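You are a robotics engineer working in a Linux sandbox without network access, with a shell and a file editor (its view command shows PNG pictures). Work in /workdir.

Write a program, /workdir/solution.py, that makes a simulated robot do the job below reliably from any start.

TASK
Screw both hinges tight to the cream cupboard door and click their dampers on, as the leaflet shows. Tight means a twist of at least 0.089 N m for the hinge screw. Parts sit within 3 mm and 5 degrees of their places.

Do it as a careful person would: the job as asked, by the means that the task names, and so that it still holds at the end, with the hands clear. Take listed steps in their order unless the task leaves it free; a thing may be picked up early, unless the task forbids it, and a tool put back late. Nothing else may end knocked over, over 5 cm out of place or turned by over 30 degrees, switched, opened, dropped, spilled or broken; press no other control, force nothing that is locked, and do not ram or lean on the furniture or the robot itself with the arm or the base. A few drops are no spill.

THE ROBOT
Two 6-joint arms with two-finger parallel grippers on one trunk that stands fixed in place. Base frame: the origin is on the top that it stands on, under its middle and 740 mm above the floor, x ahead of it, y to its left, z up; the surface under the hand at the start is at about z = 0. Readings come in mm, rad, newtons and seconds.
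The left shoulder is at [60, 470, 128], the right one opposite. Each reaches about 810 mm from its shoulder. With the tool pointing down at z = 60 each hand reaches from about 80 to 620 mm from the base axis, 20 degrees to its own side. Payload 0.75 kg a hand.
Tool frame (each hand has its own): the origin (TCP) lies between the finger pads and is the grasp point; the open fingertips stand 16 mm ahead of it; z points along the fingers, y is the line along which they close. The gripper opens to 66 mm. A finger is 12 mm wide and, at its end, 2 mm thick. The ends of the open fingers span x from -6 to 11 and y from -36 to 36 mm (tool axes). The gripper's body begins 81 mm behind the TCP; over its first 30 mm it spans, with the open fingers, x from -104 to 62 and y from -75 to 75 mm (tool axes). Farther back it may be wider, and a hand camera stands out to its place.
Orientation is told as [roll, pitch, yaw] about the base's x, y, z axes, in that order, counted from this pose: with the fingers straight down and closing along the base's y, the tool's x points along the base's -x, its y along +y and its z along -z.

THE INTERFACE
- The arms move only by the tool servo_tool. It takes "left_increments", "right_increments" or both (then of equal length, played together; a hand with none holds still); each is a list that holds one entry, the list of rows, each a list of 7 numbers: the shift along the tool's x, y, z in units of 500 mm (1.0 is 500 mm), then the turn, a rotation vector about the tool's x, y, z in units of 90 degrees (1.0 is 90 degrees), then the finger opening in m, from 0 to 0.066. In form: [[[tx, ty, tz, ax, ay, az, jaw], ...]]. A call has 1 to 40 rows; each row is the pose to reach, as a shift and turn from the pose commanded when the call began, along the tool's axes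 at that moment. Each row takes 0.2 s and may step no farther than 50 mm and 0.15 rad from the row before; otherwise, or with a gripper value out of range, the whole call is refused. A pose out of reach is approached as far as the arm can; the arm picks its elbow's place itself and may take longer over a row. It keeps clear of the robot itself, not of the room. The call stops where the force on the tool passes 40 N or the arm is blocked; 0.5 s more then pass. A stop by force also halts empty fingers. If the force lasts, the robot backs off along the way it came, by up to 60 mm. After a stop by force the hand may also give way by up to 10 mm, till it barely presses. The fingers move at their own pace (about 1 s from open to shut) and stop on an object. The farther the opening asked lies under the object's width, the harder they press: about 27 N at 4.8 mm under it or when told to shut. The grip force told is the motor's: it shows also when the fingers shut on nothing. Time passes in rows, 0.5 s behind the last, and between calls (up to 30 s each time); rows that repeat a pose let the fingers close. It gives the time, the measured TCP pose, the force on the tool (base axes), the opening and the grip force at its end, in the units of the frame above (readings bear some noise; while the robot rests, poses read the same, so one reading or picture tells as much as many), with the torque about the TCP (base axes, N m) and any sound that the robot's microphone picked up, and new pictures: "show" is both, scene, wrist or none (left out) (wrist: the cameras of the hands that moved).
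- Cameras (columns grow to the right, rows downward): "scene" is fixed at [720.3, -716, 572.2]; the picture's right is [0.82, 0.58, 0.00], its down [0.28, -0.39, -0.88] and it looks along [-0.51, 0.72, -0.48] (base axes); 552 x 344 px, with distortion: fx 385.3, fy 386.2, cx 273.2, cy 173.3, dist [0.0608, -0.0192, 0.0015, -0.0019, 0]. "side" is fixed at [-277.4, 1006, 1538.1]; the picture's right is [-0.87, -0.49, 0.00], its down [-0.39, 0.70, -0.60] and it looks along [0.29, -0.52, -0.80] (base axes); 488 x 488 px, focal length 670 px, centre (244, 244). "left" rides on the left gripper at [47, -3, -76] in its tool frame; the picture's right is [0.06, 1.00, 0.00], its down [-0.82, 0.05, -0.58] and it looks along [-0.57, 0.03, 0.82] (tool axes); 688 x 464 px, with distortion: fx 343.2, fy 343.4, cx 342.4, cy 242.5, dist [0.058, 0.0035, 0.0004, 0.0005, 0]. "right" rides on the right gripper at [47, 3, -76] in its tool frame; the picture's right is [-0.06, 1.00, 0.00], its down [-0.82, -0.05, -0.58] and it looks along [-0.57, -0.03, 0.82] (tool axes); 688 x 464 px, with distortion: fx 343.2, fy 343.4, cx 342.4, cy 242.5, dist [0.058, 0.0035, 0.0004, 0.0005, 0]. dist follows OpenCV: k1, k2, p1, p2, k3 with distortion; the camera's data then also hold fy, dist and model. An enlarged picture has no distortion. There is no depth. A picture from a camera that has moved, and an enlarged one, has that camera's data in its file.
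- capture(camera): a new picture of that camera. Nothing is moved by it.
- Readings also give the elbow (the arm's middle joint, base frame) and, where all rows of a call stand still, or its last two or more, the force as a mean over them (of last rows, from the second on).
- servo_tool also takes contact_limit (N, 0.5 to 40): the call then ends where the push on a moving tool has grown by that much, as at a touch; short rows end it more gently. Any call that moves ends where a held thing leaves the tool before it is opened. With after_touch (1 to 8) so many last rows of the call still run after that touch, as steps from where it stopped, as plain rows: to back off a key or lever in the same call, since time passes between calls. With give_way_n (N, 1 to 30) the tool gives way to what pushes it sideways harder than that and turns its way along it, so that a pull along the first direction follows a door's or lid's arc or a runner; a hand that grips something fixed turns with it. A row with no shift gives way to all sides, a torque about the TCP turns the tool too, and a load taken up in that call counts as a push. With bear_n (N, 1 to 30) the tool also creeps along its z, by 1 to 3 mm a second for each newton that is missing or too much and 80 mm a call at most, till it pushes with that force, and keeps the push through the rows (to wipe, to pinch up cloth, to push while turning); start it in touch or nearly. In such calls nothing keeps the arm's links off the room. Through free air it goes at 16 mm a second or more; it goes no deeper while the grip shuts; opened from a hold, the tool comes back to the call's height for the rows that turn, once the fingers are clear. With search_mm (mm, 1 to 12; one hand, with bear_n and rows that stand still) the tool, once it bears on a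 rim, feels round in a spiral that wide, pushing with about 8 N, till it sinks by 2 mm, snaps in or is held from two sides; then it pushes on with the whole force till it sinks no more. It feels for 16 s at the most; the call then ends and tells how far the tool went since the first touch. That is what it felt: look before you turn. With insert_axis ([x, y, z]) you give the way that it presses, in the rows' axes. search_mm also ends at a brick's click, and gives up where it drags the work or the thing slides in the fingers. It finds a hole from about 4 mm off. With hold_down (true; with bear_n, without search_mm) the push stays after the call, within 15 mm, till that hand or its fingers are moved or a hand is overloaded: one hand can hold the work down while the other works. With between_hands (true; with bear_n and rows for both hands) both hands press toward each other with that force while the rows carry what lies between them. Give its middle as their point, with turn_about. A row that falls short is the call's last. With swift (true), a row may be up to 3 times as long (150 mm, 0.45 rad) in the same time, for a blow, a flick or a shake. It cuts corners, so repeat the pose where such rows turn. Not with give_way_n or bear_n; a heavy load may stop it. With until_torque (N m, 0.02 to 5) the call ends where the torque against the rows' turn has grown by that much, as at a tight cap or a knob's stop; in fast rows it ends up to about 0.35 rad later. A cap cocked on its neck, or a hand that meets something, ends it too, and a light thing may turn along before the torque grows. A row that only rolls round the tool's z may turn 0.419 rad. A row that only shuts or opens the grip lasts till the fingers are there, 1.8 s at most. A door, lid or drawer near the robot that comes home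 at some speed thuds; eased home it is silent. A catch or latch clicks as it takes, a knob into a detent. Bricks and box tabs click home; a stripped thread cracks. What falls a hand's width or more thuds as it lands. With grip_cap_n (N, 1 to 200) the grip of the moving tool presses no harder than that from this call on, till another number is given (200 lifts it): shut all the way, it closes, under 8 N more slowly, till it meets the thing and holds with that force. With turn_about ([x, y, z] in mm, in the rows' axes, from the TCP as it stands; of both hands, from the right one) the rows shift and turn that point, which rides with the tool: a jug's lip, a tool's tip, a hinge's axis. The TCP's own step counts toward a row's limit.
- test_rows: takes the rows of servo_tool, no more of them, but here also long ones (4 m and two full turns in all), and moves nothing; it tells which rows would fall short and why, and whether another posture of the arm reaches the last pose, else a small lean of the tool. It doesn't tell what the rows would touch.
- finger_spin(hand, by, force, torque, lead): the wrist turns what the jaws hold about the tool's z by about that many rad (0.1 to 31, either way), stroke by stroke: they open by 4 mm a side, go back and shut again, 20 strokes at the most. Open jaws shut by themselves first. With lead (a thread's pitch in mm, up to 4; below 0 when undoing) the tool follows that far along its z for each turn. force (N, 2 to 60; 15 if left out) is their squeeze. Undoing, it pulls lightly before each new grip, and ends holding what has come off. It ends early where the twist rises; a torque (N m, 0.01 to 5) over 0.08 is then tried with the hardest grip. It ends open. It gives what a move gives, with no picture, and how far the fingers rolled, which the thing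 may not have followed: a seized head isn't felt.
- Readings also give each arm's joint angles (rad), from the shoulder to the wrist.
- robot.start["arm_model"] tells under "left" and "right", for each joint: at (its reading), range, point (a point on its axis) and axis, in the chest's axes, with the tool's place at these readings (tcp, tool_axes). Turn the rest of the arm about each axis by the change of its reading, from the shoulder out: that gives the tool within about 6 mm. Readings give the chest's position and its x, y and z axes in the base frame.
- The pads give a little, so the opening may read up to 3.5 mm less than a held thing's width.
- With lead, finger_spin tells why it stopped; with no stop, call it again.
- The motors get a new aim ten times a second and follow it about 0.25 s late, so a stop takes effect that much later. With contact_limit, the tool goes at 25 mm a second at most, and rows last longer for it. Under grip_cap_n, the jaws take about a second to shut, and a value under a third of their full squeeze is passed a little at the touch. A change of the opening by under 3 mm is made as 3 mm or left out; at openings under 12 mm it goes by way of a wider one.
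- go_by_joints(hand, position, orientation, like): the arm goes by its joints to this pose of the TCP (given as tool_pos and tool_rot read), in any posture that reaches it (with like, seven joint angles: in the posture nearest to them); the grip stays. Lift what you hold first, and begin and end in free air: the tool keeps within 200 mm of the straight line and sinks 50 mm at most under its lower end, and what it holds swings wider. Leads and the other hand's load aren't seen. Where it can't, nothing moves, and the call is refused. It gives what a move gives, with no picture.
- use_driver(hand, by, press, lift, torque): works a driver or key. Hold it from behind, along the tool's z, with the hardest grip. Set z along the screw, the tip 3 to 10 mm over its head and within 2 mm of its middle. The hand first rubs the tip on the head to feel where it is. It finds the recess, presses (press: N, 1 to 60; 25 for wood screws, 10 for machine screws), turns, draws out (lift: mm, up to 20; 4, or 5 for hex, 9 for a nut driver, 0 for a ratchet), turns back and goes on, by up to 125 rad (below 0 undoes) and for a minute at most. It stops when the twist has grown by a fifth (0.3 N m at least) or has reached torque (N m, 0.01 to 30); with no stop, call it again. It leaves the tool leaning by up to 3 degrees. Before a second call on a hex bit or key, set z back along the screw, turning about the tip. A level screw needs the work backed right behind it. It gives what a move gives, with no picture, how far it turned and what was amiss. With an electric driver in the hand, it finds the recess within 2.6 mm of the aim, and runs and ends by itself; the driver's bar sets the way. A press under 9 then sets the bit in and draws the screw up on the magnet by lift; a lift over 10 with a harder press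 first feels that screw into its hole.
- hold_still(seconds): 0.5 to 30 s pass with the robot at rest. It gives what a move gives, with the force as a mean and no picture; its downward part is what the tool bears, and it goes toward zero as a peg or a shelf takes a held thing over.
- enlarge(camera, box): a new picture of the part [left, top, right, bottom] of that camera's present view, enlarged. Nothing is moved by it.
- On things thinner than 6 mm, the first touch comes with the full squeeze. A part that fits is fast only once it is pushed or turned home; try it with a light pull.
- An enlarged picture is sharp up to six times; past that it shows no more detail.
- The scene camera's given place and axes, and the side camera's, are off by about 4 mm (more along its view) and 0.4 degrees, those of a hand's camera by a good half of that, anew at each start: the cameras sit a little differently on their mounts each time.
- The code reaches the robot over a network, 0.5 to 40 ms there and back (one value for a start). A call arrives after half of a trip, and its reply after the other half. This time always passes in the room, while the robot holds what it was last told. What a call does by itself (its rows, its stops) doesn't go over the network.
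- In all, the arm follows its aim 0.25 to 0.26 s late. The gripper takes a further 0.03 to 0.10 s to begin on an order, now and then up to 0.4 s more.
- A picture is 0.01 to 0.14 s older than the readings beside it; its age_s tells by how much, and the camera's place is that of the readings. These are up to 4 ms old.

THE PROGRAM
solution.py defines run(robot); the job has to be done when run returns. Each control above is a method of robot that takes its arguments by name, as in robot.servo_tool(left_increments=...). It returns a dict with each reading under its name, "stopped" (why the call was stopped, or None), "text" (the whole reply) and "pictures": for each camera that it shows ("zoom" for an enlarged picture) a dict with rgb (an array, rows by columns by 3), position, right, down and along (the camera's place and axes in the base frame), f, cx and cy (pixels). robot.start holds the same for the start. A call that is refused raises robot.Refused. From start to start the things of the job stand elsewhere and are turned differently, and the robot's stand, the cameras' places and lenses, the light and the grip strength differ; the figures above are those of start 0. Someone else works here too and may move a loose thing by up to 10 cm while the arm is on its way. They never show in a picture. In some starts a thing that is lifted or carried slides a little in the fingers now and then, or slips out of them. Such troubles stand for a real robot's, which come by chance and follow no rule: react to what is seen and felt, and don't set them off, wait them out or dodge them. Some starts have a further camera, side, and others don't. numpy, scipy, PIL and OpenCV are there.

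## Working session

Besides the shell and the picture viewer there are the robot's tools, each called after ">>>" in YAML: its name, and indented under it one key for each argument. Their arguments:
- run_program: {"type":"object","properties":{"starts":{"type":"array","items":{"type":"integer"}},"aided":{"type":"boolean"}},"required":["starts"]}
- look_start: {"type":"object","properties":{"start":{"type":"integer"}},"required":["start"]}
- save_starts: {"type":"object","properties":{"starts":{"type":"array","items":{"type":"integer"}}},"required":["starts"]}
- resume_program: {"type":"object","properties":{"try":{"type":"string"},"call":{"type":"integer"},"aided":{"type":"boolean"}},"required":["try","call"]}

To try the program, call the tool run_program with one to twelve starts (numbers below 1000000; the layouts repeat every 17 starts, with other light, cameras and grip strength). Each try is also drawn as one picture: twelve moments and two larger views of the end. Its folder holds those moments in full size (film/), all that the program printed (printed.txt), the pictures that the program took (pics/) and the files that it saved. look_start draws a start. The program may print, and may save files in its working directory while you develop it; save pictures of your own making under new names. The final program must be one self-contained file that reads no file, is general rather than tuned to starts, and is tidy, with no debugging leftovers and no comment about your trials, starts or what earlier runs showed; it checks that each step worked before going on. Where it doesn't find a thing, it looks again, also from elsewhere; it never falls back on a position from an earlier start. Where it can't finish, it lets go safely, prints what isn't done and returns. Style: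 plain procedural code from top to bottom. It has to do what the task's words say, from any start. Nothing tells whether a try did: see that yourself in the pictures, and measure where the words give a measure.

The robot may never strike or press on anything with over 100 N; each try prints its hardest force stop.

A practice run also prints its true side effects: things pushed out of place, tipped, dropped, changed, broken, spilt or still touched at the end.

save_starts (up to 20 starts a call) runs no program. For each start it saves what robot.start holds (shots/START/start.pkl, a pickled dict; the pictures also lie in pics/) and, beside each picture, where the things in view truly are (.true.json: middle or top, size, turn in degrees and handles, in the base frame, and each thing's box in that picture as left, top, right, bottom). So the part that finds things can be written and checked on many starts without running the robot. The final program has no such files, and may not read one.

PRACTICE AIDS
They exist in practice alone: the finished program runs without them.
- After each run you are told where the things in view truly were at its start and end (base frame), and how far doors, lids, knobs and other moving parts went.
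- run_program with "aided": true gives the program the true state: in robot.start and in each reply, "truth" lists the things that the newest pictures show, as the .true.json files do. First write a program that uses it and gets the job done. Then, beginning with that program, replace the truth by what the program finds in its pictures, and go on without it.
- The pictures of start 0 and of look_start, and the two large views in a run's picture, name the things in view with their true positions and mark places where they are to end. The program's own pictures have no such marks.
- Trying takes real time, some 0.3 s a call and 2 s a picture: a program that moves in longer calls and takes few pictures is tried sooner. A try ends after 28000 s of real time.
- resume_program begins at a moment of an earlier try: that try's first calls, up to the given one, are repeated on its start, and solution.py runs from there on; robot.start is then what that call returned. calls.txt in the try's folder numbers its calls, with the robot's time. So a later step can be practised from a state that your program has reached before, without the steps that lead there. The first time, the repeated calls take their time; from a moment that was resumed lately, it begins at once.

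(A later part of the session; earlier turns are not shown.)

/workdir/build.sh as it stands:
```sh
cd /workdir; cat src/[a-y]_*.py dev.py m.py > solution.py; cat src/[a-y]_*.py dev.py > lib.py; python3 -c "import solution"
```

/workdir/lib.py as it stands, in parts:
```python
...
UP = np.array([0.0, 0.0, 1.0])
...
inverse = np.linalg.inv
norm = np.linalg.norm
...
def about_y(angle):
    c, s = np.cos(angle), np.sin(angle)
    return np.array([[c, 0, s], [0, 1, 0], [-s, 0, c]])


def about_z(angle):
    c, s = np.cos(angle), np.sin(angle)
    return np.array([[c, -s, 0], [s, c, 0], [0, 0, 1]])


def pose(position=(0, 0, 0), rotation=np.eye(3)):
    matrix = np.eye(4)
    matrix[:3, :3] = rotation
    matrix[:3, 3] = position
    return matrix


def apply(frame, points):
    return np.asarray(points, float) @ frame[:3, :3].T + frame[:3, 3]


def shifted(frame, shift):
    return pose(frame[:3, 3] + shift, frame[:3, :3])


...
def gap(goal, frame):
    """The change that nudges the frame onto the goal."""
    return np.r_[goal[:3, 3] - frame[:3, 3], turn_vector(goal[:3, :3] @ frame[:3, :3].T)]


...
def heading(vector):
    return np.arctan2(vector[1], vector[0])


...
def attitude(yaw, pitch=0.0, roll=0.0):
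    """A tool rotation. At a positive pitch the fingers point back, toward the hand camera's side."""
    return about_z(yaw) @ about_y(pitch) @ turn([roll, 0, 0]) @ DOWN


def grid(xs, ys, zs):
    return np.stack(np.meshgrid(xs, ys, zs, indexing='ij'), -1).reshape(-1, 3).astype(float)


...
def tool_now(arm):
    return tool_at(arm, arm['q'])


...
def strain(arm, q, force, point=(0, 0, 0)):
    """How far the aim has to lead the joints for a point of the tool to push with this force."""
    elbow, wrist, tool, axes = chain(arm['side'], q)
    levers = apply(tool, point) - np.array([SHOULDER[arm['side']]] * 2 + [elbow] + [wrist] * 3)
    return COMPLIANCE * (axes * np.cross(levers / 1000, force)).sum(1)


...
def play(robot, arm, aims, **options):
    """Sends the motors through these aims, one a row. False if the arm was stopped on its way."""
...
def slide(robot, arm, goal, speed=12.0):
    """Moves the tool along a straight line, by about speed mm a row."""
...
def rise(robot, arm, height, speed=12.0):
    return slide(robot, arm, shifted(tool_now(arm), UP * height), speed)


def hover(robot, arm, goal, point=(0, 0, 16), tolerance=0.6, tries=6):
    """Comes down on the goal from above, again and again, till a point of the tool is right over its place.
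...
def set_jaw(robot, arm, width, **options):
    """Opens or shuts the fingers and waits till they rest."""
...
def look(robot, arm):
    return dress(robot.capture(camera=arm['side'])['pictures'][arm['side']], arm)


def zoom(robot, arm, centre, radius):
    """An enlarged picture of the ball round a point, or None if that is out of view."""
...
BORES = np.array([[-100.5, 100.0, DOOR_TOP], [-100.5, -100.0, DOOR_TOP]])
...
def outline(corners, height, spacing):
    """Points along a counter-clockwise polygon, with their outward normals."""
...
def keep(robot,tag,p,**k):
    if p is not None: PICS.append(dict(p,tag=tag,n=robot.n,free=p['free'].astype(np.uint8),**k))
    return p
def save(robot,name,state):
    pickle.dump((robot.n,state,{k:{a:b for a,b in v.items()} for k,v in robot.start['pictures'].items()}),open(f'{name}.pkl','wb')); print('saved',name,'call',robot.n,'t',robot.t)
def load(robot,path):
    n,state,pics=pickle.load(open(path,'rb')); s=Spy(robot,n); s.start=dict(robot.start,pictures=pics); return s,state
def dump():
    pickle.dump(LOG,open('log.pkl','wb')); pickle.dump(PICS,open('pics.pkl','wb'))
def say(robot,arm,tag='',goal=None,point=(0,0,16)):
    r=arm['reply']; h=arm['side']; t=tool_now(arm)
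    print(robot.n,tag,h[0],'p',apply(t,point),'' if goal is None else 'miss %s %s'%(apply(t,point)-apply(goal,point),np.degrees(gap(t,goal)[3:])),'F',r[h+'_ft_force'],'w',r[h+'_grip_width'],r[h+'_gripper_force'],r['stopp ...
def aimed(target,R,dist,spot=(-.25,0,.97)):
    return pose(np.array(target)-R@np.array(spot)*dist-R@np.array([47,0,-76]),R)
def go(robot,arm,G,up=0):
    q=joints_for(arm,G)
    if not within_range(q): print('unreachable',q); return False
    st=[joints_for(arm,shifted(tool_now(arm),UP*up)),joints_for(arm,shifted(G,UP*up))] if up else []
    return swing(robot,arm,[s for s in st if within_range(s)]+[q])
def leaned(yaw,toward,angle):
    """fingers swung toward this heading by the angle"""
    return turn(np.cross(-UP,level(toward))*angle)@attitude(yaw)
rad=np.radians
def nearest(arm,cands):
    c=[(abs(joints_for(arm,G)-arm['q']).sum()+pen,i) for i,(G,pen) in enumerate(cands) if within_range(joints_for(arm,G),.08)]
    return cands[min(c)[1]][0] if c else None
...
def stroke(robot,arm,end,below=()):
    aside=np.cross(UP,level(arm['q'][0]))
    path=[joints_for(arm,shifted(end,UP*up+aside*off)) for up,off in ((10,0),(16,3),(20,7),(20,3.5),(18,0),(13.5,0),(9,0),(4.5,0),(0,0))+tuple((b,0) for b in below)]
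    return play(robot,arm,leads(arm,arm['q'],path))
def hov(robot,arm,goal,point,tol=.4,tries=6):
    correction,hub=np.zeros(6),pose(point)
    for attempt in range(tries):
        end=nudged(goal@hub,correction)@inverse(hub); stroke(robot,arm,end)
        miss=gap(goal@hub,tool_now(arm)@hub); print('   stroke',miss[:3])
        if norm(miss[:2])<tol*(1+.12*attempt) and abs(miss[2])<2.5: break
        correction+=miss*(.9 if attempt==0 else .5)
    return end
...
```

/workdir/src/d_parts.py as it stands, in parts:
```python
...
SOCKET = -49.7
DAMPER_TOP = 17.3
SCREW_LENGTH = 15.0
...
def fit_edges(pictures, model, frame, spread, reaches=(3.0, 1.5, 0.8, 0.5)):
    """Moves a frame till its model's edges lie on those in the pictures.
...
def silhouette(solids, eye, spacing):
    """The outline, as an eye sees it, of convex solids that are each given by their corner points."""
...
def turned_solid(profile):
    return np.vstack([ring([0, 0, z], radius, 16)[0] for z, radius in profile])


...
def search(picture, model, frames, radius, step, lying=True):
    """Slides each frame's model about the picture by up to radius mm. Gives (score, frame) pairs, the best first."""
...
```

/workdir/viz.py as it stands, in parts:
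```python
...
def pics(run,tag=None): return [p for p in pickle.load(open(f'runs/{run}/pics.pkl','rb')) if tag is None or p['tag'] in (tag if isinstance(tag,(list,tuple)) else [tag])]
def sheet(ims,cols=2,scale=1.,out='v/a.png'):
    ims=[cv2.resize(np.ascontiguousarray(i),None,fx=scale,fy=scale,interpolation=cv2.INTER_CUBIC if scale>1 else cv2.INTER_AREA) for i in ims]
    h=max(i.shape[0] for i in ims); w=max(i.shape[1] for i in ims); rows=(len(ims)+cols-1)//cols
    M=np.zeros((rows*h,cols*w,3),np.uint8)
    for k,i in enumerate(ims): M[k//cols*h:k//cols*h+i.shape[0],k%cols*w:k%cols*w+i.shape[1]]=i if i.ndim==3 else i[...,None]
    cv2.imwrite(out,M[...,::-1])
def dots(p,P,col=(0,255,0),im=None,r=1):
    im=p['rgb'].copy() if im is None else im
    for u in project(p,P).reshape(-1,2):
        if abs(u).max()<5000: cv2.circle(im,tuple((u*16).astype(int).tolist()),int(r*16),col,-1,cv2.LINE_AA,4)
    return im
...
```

View /workdir/v/a.png

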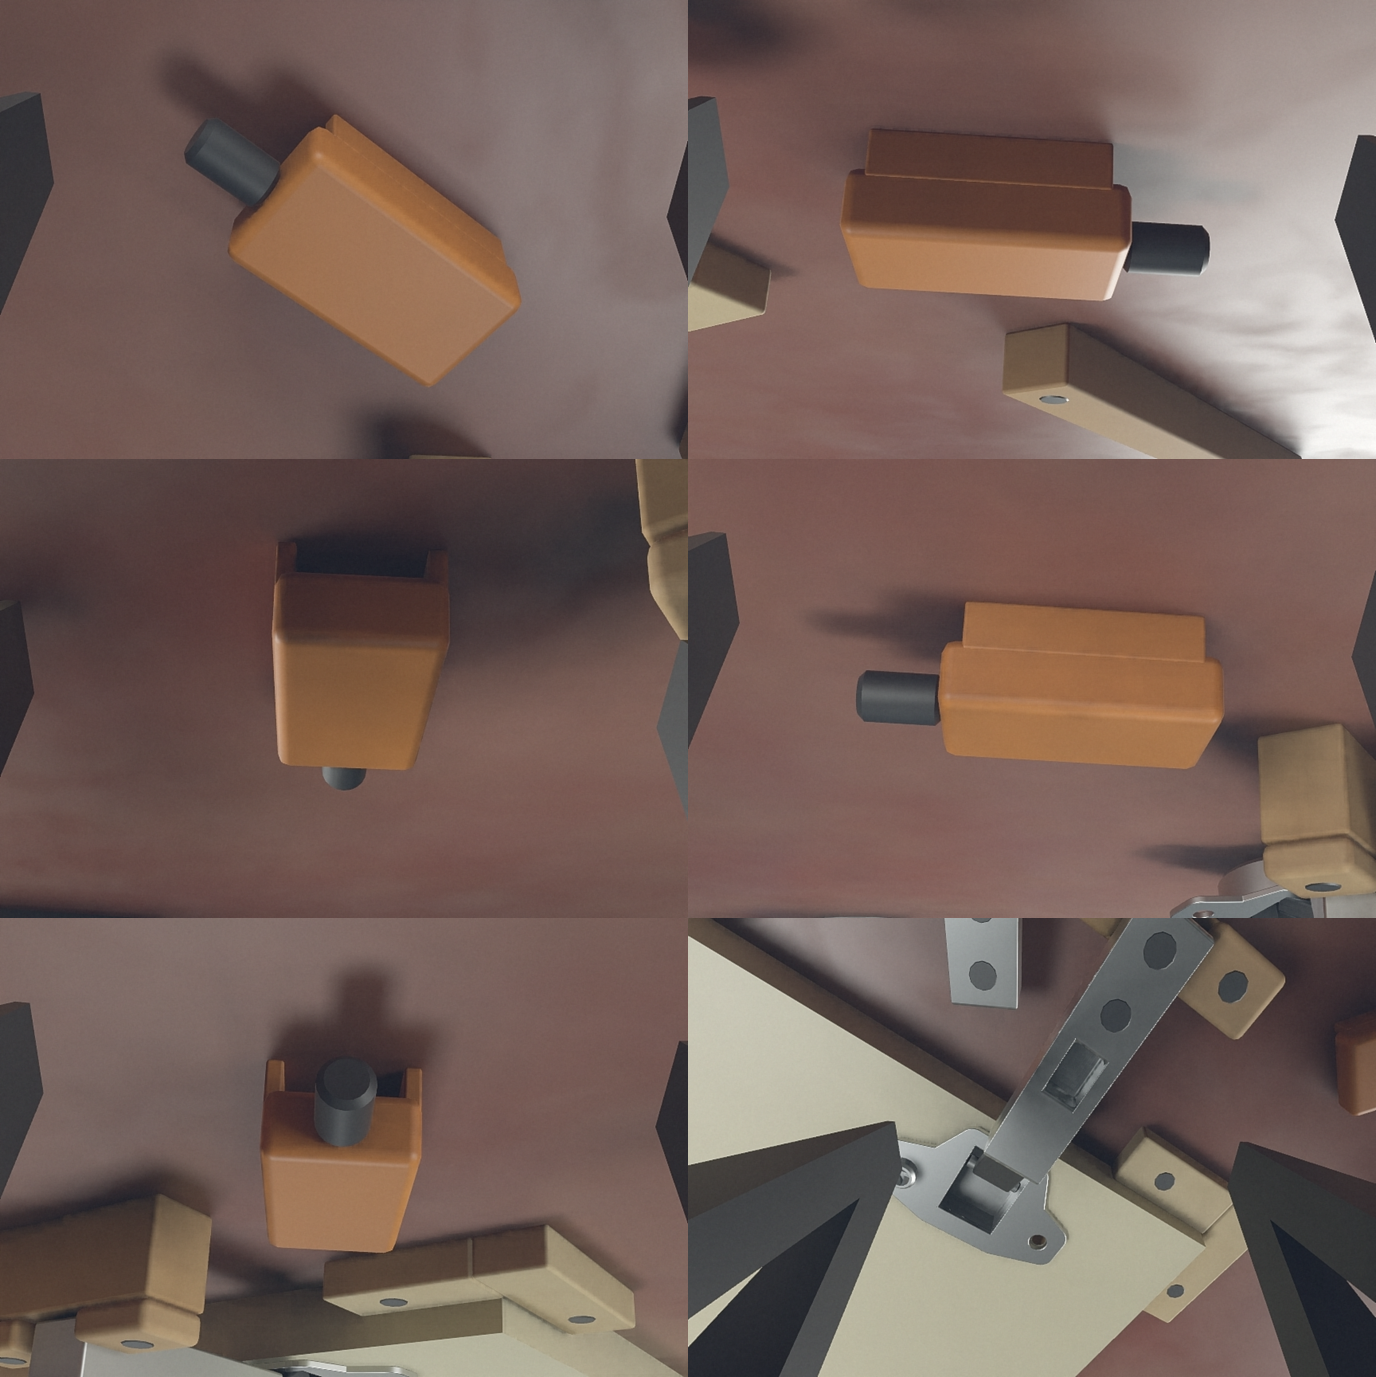

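```bash
cd /workdir && cat >> src/d_parts.py <<'EOF'


def box_solid(x, y, z0, z1, rounding=0.0):
    """The corner points of a box with rounded edges that stands round the z axis."""
    ball = grid(*[[-1, 0, 1]] * 3)
    ball = ball[norm(ball, axis=1) > 0]
    corners = grid([rounding - x, x - rounding], [rounding - y, y - rounding], [z0 + rounding, z1 - rounding])
    return (corners[:, None] + rounding * ball / norm(ball, axis=1)[:, None]).reshape(-1, 3)


DAMPER_SOLIDS = [box_solid(20, 11.4, 7.3, DAMPER_TOP, 2.0), box_solid(18, 11.4, 0, 9, 0.3),
                 turned_solid([(19, 4), (33.5, 4), (34.5, 3)]) @ about_y(np.pi / 2).T + [0, 0, 12.3]]


def damper_model(eye):
    """A damper's outline. Its origin is under the middle of its body, and its plunger points along x."""
    return silhouette(DAMPER_SOLIDS, eye, 1.5)
EOF
sh build.sh; cat > t.py <<'EOF'
from viz import *
n,arms,_=pickle.load(open('runs/035_start6/st.pkl','rb'))
R=arms['right']; T=tool_now(R); D=np.array([430,30,0])
a,b=apply(inverse(T),np.array([365,-276,269])-D),apply(inverse(T),np.array([378,-269,166])-D); print(a,b,np.degrees(np.arctan2((b-a)[2],(b-a)[0])))
n,(arms,*_),_=pickle.load(open('runs/033_start6/st.pkl','rb'))
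R=arms['right']; T=tool_now(R)
a,b=apply(inverse(T),np.array([333,100,174])-D),apply(inverse(T),np.array([335,104,70])-D); print(a,b,np.degrees(np.arctan2((b-a)[2],(b-a)[0])))
P=pics('035_start6','d')
t=time.time(); r=search(P[0],damper_model,[pose([221-430,215-30,0],about_z(y)) for y in np.arange(48)*np.pi/24],20,1.0); print(time.time()-t,[(round(s,2),round(np.degrees(heading(F[:3,0])))) for s,F in r[:8]])
F=r[0][1]
F,sh=fit_edges(P[:1],damper_model,F,np.array([2,2,.3,.003,.003,.1])); print(F[:3,3],np.degrees(heading(F[:3,0])),sh)
F,sh=fit_edges(P,damper_model,F,np.array([2,2,1,.003,.003,.1])); print(F[:3,3],np.degrees(heading(F[:3,0])),sh)
ims=[]
for p in P:
    G,sh=fit_edges([p],damper_model,F,np.array([2,2,.3,.003,.003,.1])); print(G[:3,3],np.degrees(heading(G[:3,0])),sh)
    ims.append(dots(p,apply(G,damper_model(apply(inverse(G),p['pose'][:3,3]))[0]),r=1.5))
sheet(ims,3,.8)
EOF
python3 t.py
```

```text
[-8.83 -2.16 -7.6 ] [94.18 -2.06  7.13] 8.138676490283341
[-13.03   1.04  -4.51] [90.88 -0.77  1.39] 3.2494931606175026
0.12104988098144531 [(np.float32(0.75), 142), (np.float32(0.63), -38), (np.float32(0.52), -30), (np.float32(0.52), 150), (np.float32(0.5), 135), (np.float32(0.48), -45), (np.float32(0.41), 128), (np.float32(0.39), 158)]
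[-203.04  180.34    0.51] 143.26959867073032 0.9736842105263158
[-202.99  179.65   -0.11] 143.0196487841165 0.8297101449275363
[-202.94  180.2     0.36] 143.5237181598355 0.9824561403508771
[-203.57  179.25    0.14] 143.7439773100437 0.8103448275862069
[-202.89  179.19    0.49] 143.53363883176357 0.8518518518518519
[-202.76  179.69   -0.  ] 142.80041769714447 0.8290598290598291
[-203.59  180.26    0.38] 143.66616951077526 0.9591836734693877
```

View /workdir/v/a.png

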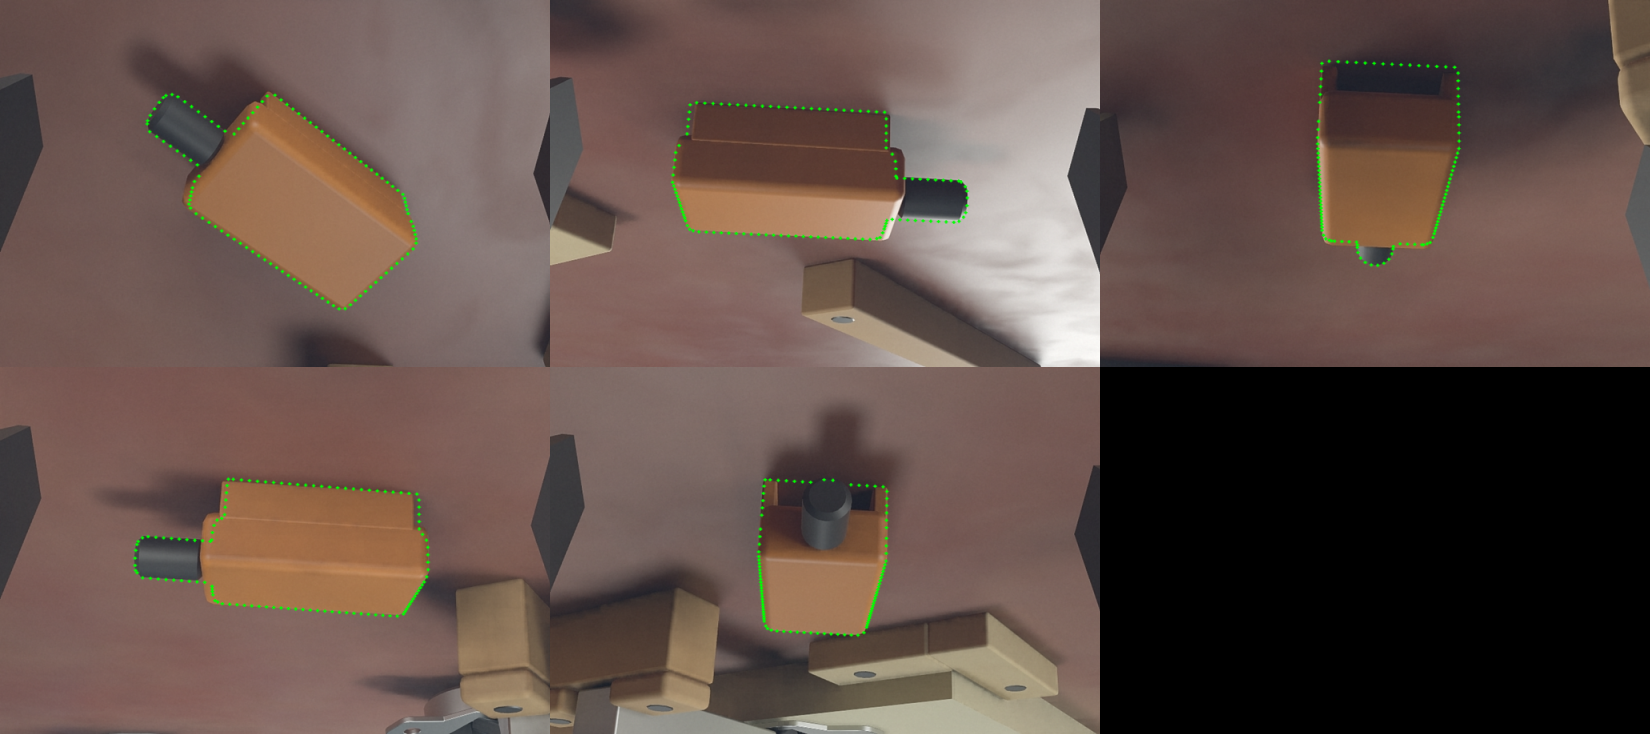

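```bash
cd /workdir && cat > t.py <<'EOF'
from viz import *
import lib
P=pics('035_start6','d')
def mk(v): 
    S=[box_solid(v[0],v[1],v[2],v[3],v[4]),box_solid(v[5],v[6],0,9,.3),turned_solid([(19,v[7]),(v[8]-1,v[7]),(v[8],v[7]-1)])@about_y(np.pi/2).T+[0,0,v[9]]]
    return lambda eye: silhouette(S,eye,1.0)
v=np.array([20.7,11.4,7.3,17.3,1.6,18.5,11.4,4,34,12.3]); F=pose([-203.4,180.2,0],about_z(rad(143.4)))
def sc(v):
    return np.mean([fit_edges([p],mk(v),F,np.array([1,1,1,.003,.003,.05]),(1.,.5,.3))[1] for p in P])
best=sc(v); print(best)
for st in(.4,.2):
  for it in range(2):
    for i in range(10):
        for d in(-st,st):
            w=v.copy(); w[i]+=d; s=sc(w)
            if s>best: best,v=s,w
    print(best,v)
EOF
python3 t.py
```

```text
0.9415516541647826
0.9773694450018953 [21.1 11.4  6.9 17.3  1.6 18.1 11.4  4.  33.6 12.3]
0.9773694450018953 [21.1 11.4  6.9 17.3  1.6 18.1 11.4  4.  33.6 12.3]
0.9785823438444933 [21.1 11.4  6.9 17.3  1.6 18.1 11.4  4.  33.8 12.3]
0.9823710971985975 [20.9 11.4  7.1 17.1  1.6 18.1 11.4  4.  33.8 12.3]
```

```bash
cd /workdir && python3 - <<'EOF'
s=open('src/d_parts.py').read()
s=s.replace("box_solid(20, 11.4, 7.3, DAMPER_TOP, 2.0), box_solid(18, 11.4, 0, 9, 0.3)","box_solid(21, 11.4, 7, DAMPER_TOP, 1.6), box_solid(18, 11.4, 0, 9, 0.3)").replace("(33.5, 4), (34.5, 3)","(33, 4), (34, 3)").replace("DAMPER_TOP = 17.3","DAMPER_TOP = 17.1")
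open('src/d_parts.py','w').write(s)
EOF
cat > m.py <<'EOF'
def run(robot):
    robot,st=load(robot,'/workdir/runs/035_start6/st.pkl')
    try: main(robot,st)
    finally: dump()
def inhand(robot,arm,model,H,radius):
    F=tool_now(arm)@H; p=keep(robot,'i',zoom(robot,arm,apply(F,[0,0,12]),radius))
    F,sh=fit_edges([p],model,F,np.array([2,.5,2,.02,.08,.02])); print('inhand',sh,gap(inverse(tool_now(arm))@F,H))
    return inverse(tool_now(arm))@F
def main(robot,arms):
    L,R=arms['left'],arms['right']
    F=pose([-203.4,180.2,0],about_z(rad(143.4)))
    G=nearest(L,[(F@pose([0,0,21],attitude(y)),0) for y in(0,np.pi)])
    L['jaw']=40; go(robot,L,shifted(G,UP*40),40); hover(robot,L,shifted(G,UP*16),tolerance=1); slide(robot,L,G,5); say(robot,L,'at',G)
    set_jaw(robot,L,0); say(robot,L,'shut',G); H=inverse(tool_now(L))@F
    rise(robot,L,60); H=inhand(robot,L,damper_model,H,40)
    S=pose(BORES[0]+[SOCKET,0,2.6+9])
    G=S@inverse(H); go(robot,L,shifted(G,UP*40),30); H=inhand(robot,L,damper_model,H,50); G=S@inverse(H)
    pt=H[:3,3]
    end=hov(robot,L,shifted(G,UP*10),pt,.4); say(robot,L,'hover',G,pt); inhand(robot,L,damper_model,H,50)
    save(robot,'hov',(arms,H,G,end))
    stroke(robot,L,end,(-4,-8,-11)); say(robot,L,'plunge',G,pt); inhand(robot,L,damper_model,H,50)
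    a0=L['aim']
    for f in(4,8,12,16,20,25,30):
        play(robot,L,[a0+strain(L,L['q'],-UP*k,pt) for k in(f-2,f,f)]); say(robot,L,'F%d'%f,G,pt); print('   ',L['reply'].get('heard'))
        if L['reply'].get('heard'): break
    inhand(robot,L,damper_model,H,50)
    play(robot,L,[a0]); slide(robot,L,tool_now(L)); set_jaw(robot,L,40); say(robot,L,'open',G,pt)
    rise(robot,L,50); keep(robot,'e',zoom(robot,L,apply(S,[0,0,12]),50))
    save(robot,'st',(arms,H,G,end))
EOF
sh build.sh
```

```text
(no output)
```

>>> resume_program:
  try: "035_start6"
  call: 406

```text
start 6: the program ran to its end; ended at 632 s after 28 calls; force stops 0; side effects: hinge tools power is still touched; picture: runs/036_start6/film.png
truly, at the start (base frame, mm): cup hinge middle [524.0, 346.0, 11.0], turned -81.0 degrees; cup hinge middle [234.0, 77.0, 11.0], turned 119.0 degrees; hinge damper middle [221.0, 215.0, 9.0], turned 54.0 degrees; hinge screw middle [215.0, -134.0, 3.0], turned -92.0 degrees; hinge screw middle [284.0, -38.0, 4.0], turned -102.0 degrees; hinge damper middle [490.0, 447.0, 9.0], turned 102.0 degrees; hinge screw middle [177.0, -38.0, 4.0], turned -159.0 degrees; hinge screw middle [89.0, -168.0, 3.0], turned 180.0 degrees; cupboard door middle [430.0, 30.0, 9.0], turned -90.0 degrees; electric cross screwdriver middle [466.0, -263.0, 159.0], turned -100.0 degrees; way bar (green end pushed in: it drives in; red: o middle [462.0, -262.0, 108.0], slid to 5.0 (shut -5.0, open 5.0); cross screwdriver middle [452.0, -346.0, 101.0], turned -100.0 degrees; tool block middle [460.0, -306.0, 35.0], turned -100.0 degrees; leaflet middle [707.0, 92.0, 133.0], turned -90.0 degrees
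truly, at the end (base frame, mm): cup hinge middle [294.0, 130.0, 22.0], turned -90.0 degrees; cup hinge middle [234.0, 77.0, 11.0], turned 119.0 degrees; hinge damper middle [286.0, 130.0, 40.0], turned -90.0 degrees; hinge screw middle [215.0, -134.0, 3.0], turned -92.0 degrees; hinge screw middle [284.0, -38.0, 4.0], turned -102.0 degrees; hinge damper middle [490.0, 447.0, 9.0], turned 102.0 degrees; hinge screw middle [335.0, 106.0, 14.0], turned 136.0 degrees; hinge screw middle [89.0, -168.0, 3.0], turned 180.0 degrees; electric cross screwdriver middle [365.0, -276.0, 271.0], turned -61.0 degrees; way bar (green end pushed in: it drives in; red: o middle [365.0, -276.0, 221.0], slid to 5.0 (shut -5.0, open 5.0); electric cross screwdriver shaft middle [374.0, -272.0, 168.0], turned to -2273.7 degrees (shut 0.0, open 360.0); cross screwdriver middle [451.0, -347.0, 101.0], turned -100.0 degrees; cupboard door middle [430.0, 30.0, 9.0], turned -90.0 degrees; tool block middle [458.0, -307.0, 35.0], turned -100.0 degrees; leaflet middle [707.0, 92.0, 133.0], turned -90.0 degrees
truly, parts that move: way bar (green end pushed in: it drives in; red: o slides from -5 (shut) to 5 (open) mm: 5 at the start, 5 to 5 on the way, 5 at the end; electric cross screwdriver shaft turns from 0 (shut) to 360 (open) degrees: -2273.7 at the start, -2273.7 to -2273.7 on the way, -2273.7 at the end
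411 at l p [-203.63  179.98    4.53] miss [-0.23 -0.22 -0.47] [ 0.19  0.09 -0.07] F [0.3, -0.7, 4.1] w 39.7 0.2 
413 shut l p [-203.95  179.95    4.02] miss [-0.55 -0.25 -0.98] [ 0.11  0.08 -0.14] F [0.6, -0.7, 5.3] w 22.3 32.7 
inhand 1.0 [ 0.12 -0.45  0.53  0.01 -0.01 -0.  ]
inhand 1.0 [ 0.24 -0.03 -0.24 -0.01  0.01  0.  ]
   stroke [ 0.77 -0.25  1.53]
   stroke [ 0.79  1.26 -0.05]
   stroke [-0.89 -0.24  0.03]
   stroke [ 1.24  0.13 -0.22]
   stroke [-0.86 -0.3   0.25]
   stroke [ 0.6  -0.14 -0.05]
424 hover l p [-150.8   100.14   39.65] miss [-0.6   0.14 10.05] [-0.07 -0.13  0.03] F [0.4, 0.4, 2.4] w 22.3 33.0 
inhand 0.9857142857142858 [ 0.46  0.03  2.48 -0.    0.03  0.  ]
saved hov call 425 t 622.8
426 plunge l p [-150.71   99.17   34.45] miss [-0.51 -0.83  4.85] [-0.16 -0.11  0.15] F [0.9, 1.5, 16.9] w 22.3 33.3 
inhand 1.0 [ 0.43 -0.02  2.44 -0.    0.03  0.  ]
428 F4 l p [-150.9    99.25   33.26] miss [-0.7  -0.75  3.66] [-0.17 -0.17  0.13] F [0.9, 1.1, 17.0] w 22.3 33.0 
    snap
inhand 0.9861111111111112 [ 0.25 -0.04  2.28  0.    0.01  0.  ]
432 open l p [-149.77   98.93   33.56] miss [ 0.43 -1.07  3.96] [-0.39 -0.38  0.  ] F [2.7, -2.4, 0.7] w 40.1 0.0 
saved st call 434 t 631.7
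```

```bash
cd /workdir && python3 -c "
from viz import *
P=pics('036_start6'); sheet([p['rgb'] for p in P],3,.8)
"; cat runs/036_start6/printed.txt
```

```text
411 at l p [-203.63  179.98    4.53] miss [-0.23 -0.22 -0.47] [ 0.19  0.09 -0.07] F [0.3, -0.7, 4.1] w 39.7 0.2 
413 shut l p [-203.95  179.95    4.02] miss [-0.55 -0.25 -0.98] [ 0.11  0.08 -0.14] F [0.6, -0.7, 5.3] w 22.3 32.7 
inhand 1.0 [ 0.12 -0.45  0.53  0.01 -0.01 -0.  ]
inhand 1.0 [ 0.24 -0.03 -0.24 -0.01  0.01  0.  ]
   stroke [ 0.77 -0.25  1.53]
   stroke [ 0.79  1.26 -0.05]
   stroke [-0.89 -0.24  0.03]
   stroke [ 1.24  0.13 -0.22]
   stroke [-0.86 -0.3   0.25]
   stroke [ 0.6  -0.14 -0.05]
424 hover l p [-150.8   100.14   39.65] miss [-0.6   0.14 10.05] [-0.07 -0.13  0.03] F [0.4, 0.4, 2.4] w 22.3 33.0 
inhand 0.9857142857142858 [ 0.46  0.03  2.48 -0.    0.03  0.  ]
saved hov call 425 t 622.8
426 plunge l p [-150.71   99.17   34.45] miss [-0.51 -0.83  4.85] [-0.16 -0.11  0.15] F [0.9, 1.5, 16.9] w 22.3 33.3 
inhand 1.0 [ 0.43 -0.02  2.44 -0.    0.03  0.  ]
428 F4 l p [-150.9    99.25   33.26] miss [-0.7  -0.75  3.66] [-0.17 -0.17  0.13] F [0.9, 1.1, 17.0] w 22.3 33.0 
    snap
inhand 0.9861111111111112 [ 0.25 -0.04  2.28  0.    0.01  0.  ]
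432 open l p [-149.77   98.93   33.56] miss [ 0.43 -1.07  3.96] [-0.39 -0.38  0.  ] F [2.7, -2.4, 0.7] w 40.1 0.0 
saved st call 434 t 631.7
```

View /workdir/v/a.png

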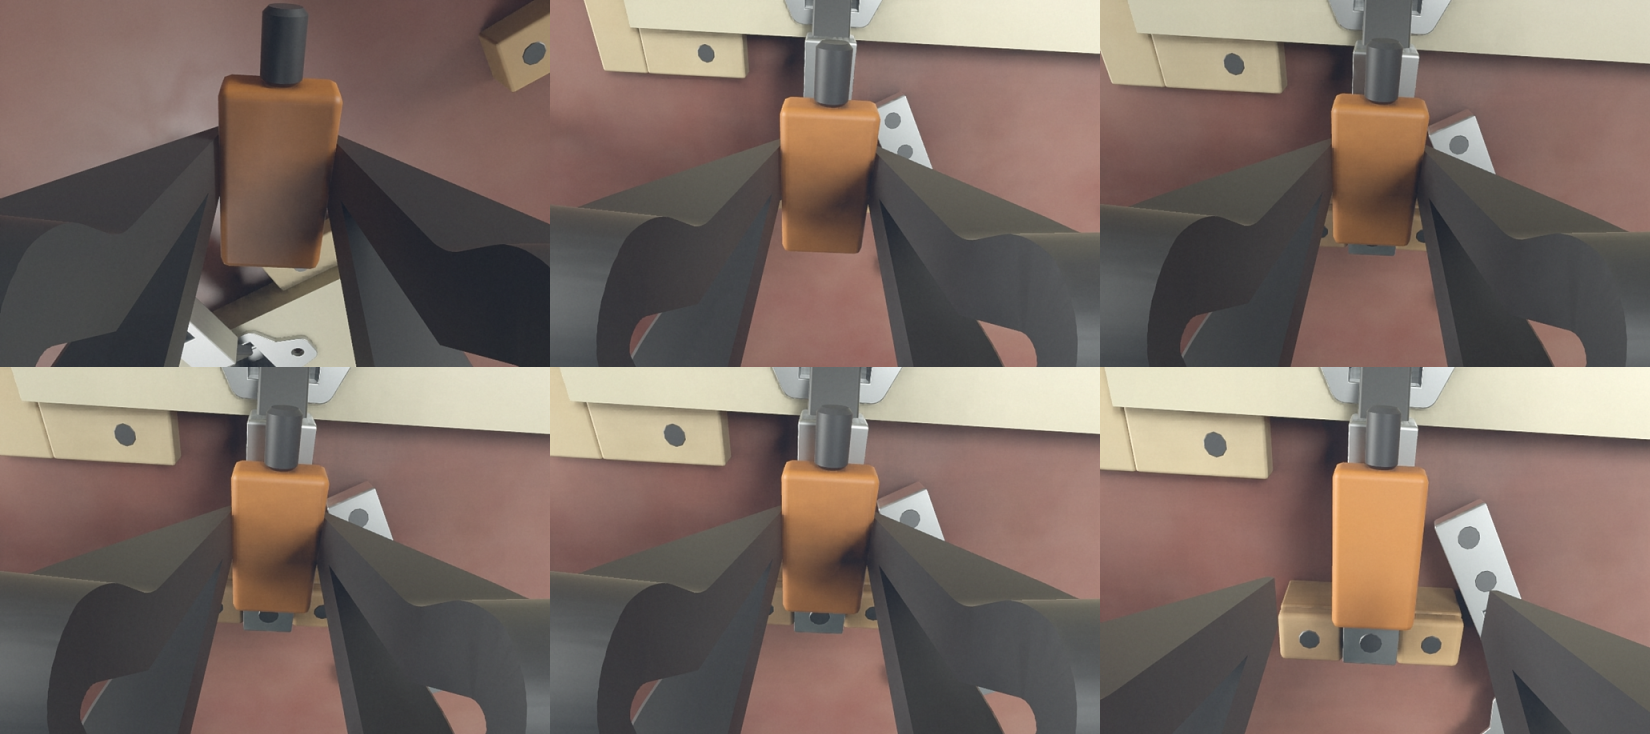

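```bash
cd /workdir && python3 - <<'EOF'
import pickle
for run in('035_start6','036_start6'):
  for n,name,k,r in pickle.load(open(f'runs/{run}/log.pkl','rb')):
    if 'right_tool_pos' in r: print(n,name,list(k)[0][:5],r['right_tool_pos'],r['right_joint angles'],r['right_grip_width'],r['right_gripper_force'],r.get('heard',''))
EOF
cat > m.py <<'EOF'
def run(robot):
    robot,st=load(robot,'/workdir/runs/036_start6/st.pkl')
    try: main(robot,*st)
    finally: dump()
def main(robot,arms,H,G,end):
    L,R=arms['left'],arms['right']
    S=pose(BORES[0]+[SOCKET,0,2.6+9])
    def side():
        V=nearest(L,[(aimed(S[:3,3],leaned(rad(y),rad(-90),rad(a)),130,(-.5,0,.87)),0) for y in (-90,) for a in(50,)])
        go(robot,L,V,50); p=keep(robot,'s',zoom(robot,L,apply(S,[0,0,8]),30))
        F,sh=fit_edges([p],damper_model,S,np.array([2,.1,3,.003,.003,.003])); print(F[:3,3],sh)
    side()
    G=S@pose([0,0,DAMPER_TOP+16],attitude(0)); L['jaw']=10
    go(robot,L,shifted(G,UP*30),30); end=hov(robot,L,shifted(G,UP*6),(0,0,16),1); stroke(robot,L,end,(-4,-6)); say(robot,L,'touch',G)
    a0=L['aim']
    for f in(4,8,12,16,20,25,30):
        play(robot,L,[a0+strain(L,L['q'],-UP*k,(0,0,16)) for k in(f-2,f,f)]); say(robot,L,'F%d'%f,G); print('   ',L['reply'].get('heard'))
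    play(robot,L,[a0]); L['jaw']=50; rise(robot,L,40)
    side()
    keep(robot,'r',look(robot,R))
EOF
sh build.sh
```

```text
388 servo_tool right [323.6, 110.4, 188.7] [1.141, 0.489, 0.0, 1.702, -0.016, -0.607, -0.014] 41.6 32.6 
389 servo_tool right [325.5, 109.2, 263.7] [1.141, 0.363, 0.0, 1.618, 0.005, -0.389, -0.037] 41.6 32.1 
390 servo_tool right [364.5, -262.0, 263.0] [0.651, -0.471, 0.0, 2.613, 0.173, -0.59, -0.192] 41.6 33.2 
391 servo_tool left_ [364.4, -262.2, 262.5] [0.651, -0.471, 0.0, 2.613, 0.173, -0.59, -0.192] 41.6 32.0 
392 servo_tool left_ [364.3, -262.8, 261.8] [0.649, -0.471, 0.0, 2.615, 0.173, -0.59, -0.192] 41.6 32.7 
394 servo_tool left_ [364.0, -263.3, 261.5] [0.649, -0.473, 0.0, 2.618, 0.173, -0.592, -0.192] 41.6 32.3 
395 servo_tool left_ [364.0, -263.4, 261.5] [0.649, -0.473, 0.0, 2.618, 0.173, -0.592, -0.192] 41.6 32.5 
397 servo_tool left_ [363.9, -263.8, 261.4] [0.648, -0.475, 0.0, 2.62, 0.173, -0.592, -0.192] 41.6 32.5 
398 servo_tool left_ [363.8, -264.3, 261.4] [0.648, -0.475, 0.0, 2.62, 0.173, -0.592, -0.192] 41.6 32.5 
400 servo_tool left_ [363.8, -264.5, 261.5] [0.648, -0.476, 0.0, 2.62, 0.173, -0.592, -0.192] 41.6 32.4 
402 servo_tool left_ [363.7, -264.8, 261.6] [0.646, -0.476, 0.0, 2.621, 0.173, -0.592, -0.192] 41.6 32.7 
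403 servo_tool left_ [363.7, -264.8, 261.6] [0.646, -0.476, 0.0, 2.621, 0.173, -0.592, -0.192] 41.6 32.5 
405 servo_tool left_ [363.6, -264.9, 261.6] [0.646, -0.476, 0.0, 2.621, 0.173, -0.592, -0.192] 41.6 32.6 
407 servo_tool left_ [363.9, -264.9, 261.6] [0.646, -0.478, 0.0, 2.621, 0.173, -0.592, -0.192] 41.6 33.1 
408 servo_tool left_ [363.9, -265.0, 261.7] [0.646, -0.478, 0.0, 2.621, 0.171, -0.592, -0.192] 41.6 32.3 
409 servo_tool left_ [363.9, -265.0, 261.7] [0.646, -0.478, 0.0, 2.621, 0.171, -0.592, -0.192] 41.6 32.7 
410 servo_tool left_ [363.9, -265.0, 261.7] [0.646, -0.478, 0.0, 2.621, 0.171, -0.592, -0.192] 41.6 32.6 
411 servo_tool left_ [363.9, -265.1, 261.8] [0.646, -0.478, 0.0, 2.621, 0.171, -0.592, -0.192] 41.6 33.0 
412 servo_tool left_ [363.9, -265.1, 261.8] [0.646, -0.478, 0.0, 2.621, 0.171, -0.592, -0.192] 41.6 32.6 
413 servo_tool left_ [363.9, -265.1, 261.8] [0.646, -0.478, 0.0, 2.621, 0.171, -0.592, -0.192] 41.6 32.4 
414 servo_tool left_ [363.9, -265.1, 261.8] [0.646, -0.478, 0.0, 2.621, 0.171, -0.592, -0.192] 41.6 32.4 
416 servo_tool left_ [363.9, -265.2, 261.9] [0.646, -0.478, 0.0, 2.621, 0.171, -0.592, -0.192] 41.6 32.6 
417 servo_tool left_ [363.9, -265.2, 261.9] [0.646, -0.478, 0.0, 2.621, 0.171, -0.592, -0.192] 41.6 32.9 
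419 servo_tool left_ [363.9, -265.2, 261.9] [0.646, -0.478, 0.0, 2.621, 0.171, -0.592, -0.192] 41.6 32.3 
420 servo_tool left_ [363.9, -265.2, 262.0] [0.646, -0.478, 0.0, 2.621, 0.171, -0.592, -0.192] 41.6 32.6 
421 servo_tool left_ [363.9, -265.3, 262.0] [0.646, -0.478, 0.0, 2.621, 0.171, -0.592, -0.192] 41.6 32.4 
422 servo_tool left_ [363.9, -265.3, 262.0] [0.646, -0.478, 0.0, 2.621, 0.171, -0.592, -0.192] 41.6 32.4 
423 servo_tool left_ [363.9, -265.3, 262.0] [0.646, -0.478, 0.0, 2.621, 0.171, -0.592, -0.192] 41.6 32.5 
424 servo_tool left_ [363.9, -265.3, 262.1] [0.646, -0.478, 0.0, 2.621, 0.171, -0.592, -0.192] 41.6 32.2 
426 servo_tool left_ [363.9, -265.3, 262.1] [0.646, -0.478, 0.0, 2.621, 0.171, -0.592, -0.192] 41.6 32.1 
428 servo_tool left_ [363.9, -265.3, 262.1] [0.646, -0.478, 0.0, 2.621, 0.171, -0.592, -0.192] 41.6 32.4 snap
430 servo_tool left_ [363.7, -265.2, 262.2] [0.646, -0.478, 0.0, 2.621, 0.171, -0.592, -0.192] 41.6 32.5 
431 servo_tool left_ [363.7, -265.1, 262.2] [0.646, -0.478, 0.0, 2.621, 0.171, -0.592, -0.192] 41.6 32.6 
432 servo_tool left_ [363.7, -265.2, 262.2] [0.646, -0.478, 0.0, 2.621, 0.171, -0.592, -0.192] 41.6 32.7 
433 servo_tool left_ [363.7, -265.2, 262.2] [0.646, -0.478, 0.0, 2.621, 0.171, -0.592, -0.192] 41.6 32.2 
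```

>>> resume_program:
  try: "036_start6"
  call: 434

```text
start 6: the program ran to its end; ended at 675 s after 19 calls; force stops 0; side effects: hinge tools power is still touched; picture: runs/037_start6/film.png
truly, at the start (base frame, mm): cup hinge middle [524.0, 346.0, 11.0], turned -81.0 degrees; cup hinge middle [234.0, 77.0, 11.0], turned 119.0 degrees; hinge damper middle [221.0, 215.0, 9.0], turned 54.0 degrees; hinge screw middle [215.0, -134.0, 3.0], turned -92.0 degrees; hinge screw middle [284.0, -38.0, 4.0], turned -102.0 degrees; hinge damper middle [490.0, 447.0, 9.0], turned 102.0 degrees; hinge screw middle [177.0, -38.0, 4.0], turned -159.0 degrees; hinge screw middle [89.0, -168.0, 3.0], turned 180.0 degrees; cupboard door middle [430.0, 30.0, 9.0], turned -90.0 degrees; electric cross screwdriver middle [466.0, -263.0, 159.0], turned -100.0 degrees; way bar (green end pushed in: it drives in; red: o middle [462.0, -262.0, 108.0], slid to 5.0 (shut -5.0, open 5.0); cross screwdriver middle [452.0, -346.0, 101.0], turned -100.0 degrees; tool block middle [460.0, -306.0, 35.0], turned -100.0 degrees; leaflet middle [707.0, 92.0, 133.0], turned -90.0 degrees
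truly, at the end (base frame, mm): cup hinge middle [294.0, 130.0, 22.0], turned -90.0 degrees; cup hinge middle [234.0, 77.0, 11.0], turned 119.0 degrees; hinge damper middle [286.0, 130.0, 40.0], turned -90.0 degrees; hinge screw middle [215.0, -134.0, 3.0], turned -92.0 degrees; hinge screw middle [284.0, -38.0, 4.0], turned -102.0 degrees; hinge damper middle [490.0, 447.0, 9.0], turned 102.0 degrees; hinge screw middle [335.0, 106.0, 14.0], turned 138.0 degrees; hinge screw middle [89.0, -168.0, 3.0], turned 180.0 degrees; electric cross screwdriver middle [365.0, -276.0, 272.0], turned -61.0 degrees; way bar (green end pushed in: it drives in; red: o middle [365.0, -276.0, 221.0], slid to 5.0 (shut -5.0, open 5.0); electric cross screwdriver shaft middle [374.0, -272.0, 168.0], turned to -2273.7 degrees (shut 0.0, open 360.0); cross screwdriver middle [451.0, -347.0, 101.0], turned -100.0 degrees; cupboard door middle [430.0, 30.0, 9.0], turned -90.0 degrees; tool block middle [458.0, -307.0, 35.0], turned -100.0 degrees; leaflet middle [707.0, 92.0, 133.0], turned -90.0 degrees
truly, parts that move: way bar (green end pushed in: it drives in; red: o slides from -5 (shut) to 5 (open) mm: 5 at the start, 5 to 5 on the way, 5 at the end; electric cross screwdriver shaft turns from 0 (shut) to 360 (open) degrees: -2273.7 at the start, -2273.7 to -2273.7 on the way, -2273.7 at the end
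[-150.42   99.81   31.66] 0.8878504672897196
   stroke [0.97 0.75 0.03]
   stroke [-1.17 -0.59 -0.27]
   stroke [ 0.53 -0.04  0.27]
441 touch l p [-150.38   99.59   48.31] miss [-0.18 -0.41  1.61] [-0.2  -0.16 -0.34] F [0.8, -0.2, 9.3] w 10.5 0.6 
442 F4 l p [-150.43   99.47   48.23] miss [-0.23 -0.53  1.53] [-0.2  -0.27 -0.34] F [2.7, -2.2, 13.2] w 10.5 1.1 
    None
443 F8 l p [-150.44   99.43   48.22] miss [-0.24 -0.57  1.52] [-0.31 -0.33 -0.41] F [2.4, -2.9, 16.1] w 10.5 1.0 
    None
444 F12 l p [-150.49   99.65   48.25] miss [-0.29 -0.35  1.55] [-0.2  -0.39 -0.41] F [-0.3, 2.2, 16.4] w 10.1 0.1 
    None
445 F16 l p [-150.49   99.54   48.15] miss [-0.29 -0.46  1.45] [-0.2  -0.39 -0.41] F [0.9, 0.0, 20.6] w 10.1 0.1 
    None
446 F20 l p [-150.49   99.65   48.15] miss [-0.29 -0.35  1.45] [-0.2  -0.39 -0.41] F [-1.8, 3.0, 22.9] w 10.1 0.0 
    None
447 F25 l p [-150.5    99.54   48.05] miss [-0.3  -0.46  1.35] [-0.2  -0.39 -0.41] F [1.1, -1.5, 27.9] w 10.3 0.1 
    None
448 F30 l p [-150.6    99.44   47.95] miss [-0.4  -0.56  1.25] [-0.21 -0.39 -0.41] F [5.5, -6.0, 34.1] w 10.5 0.7 
    None
[-150.31   99.77   31.62] 0.8416666666666667
```

```bash
cd /workdir && python3 -c "
from viz import *
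P=pics('037_start6'); sheet([p['rgb'] for p in P],2,1)
"
```

```text
(no output)
```

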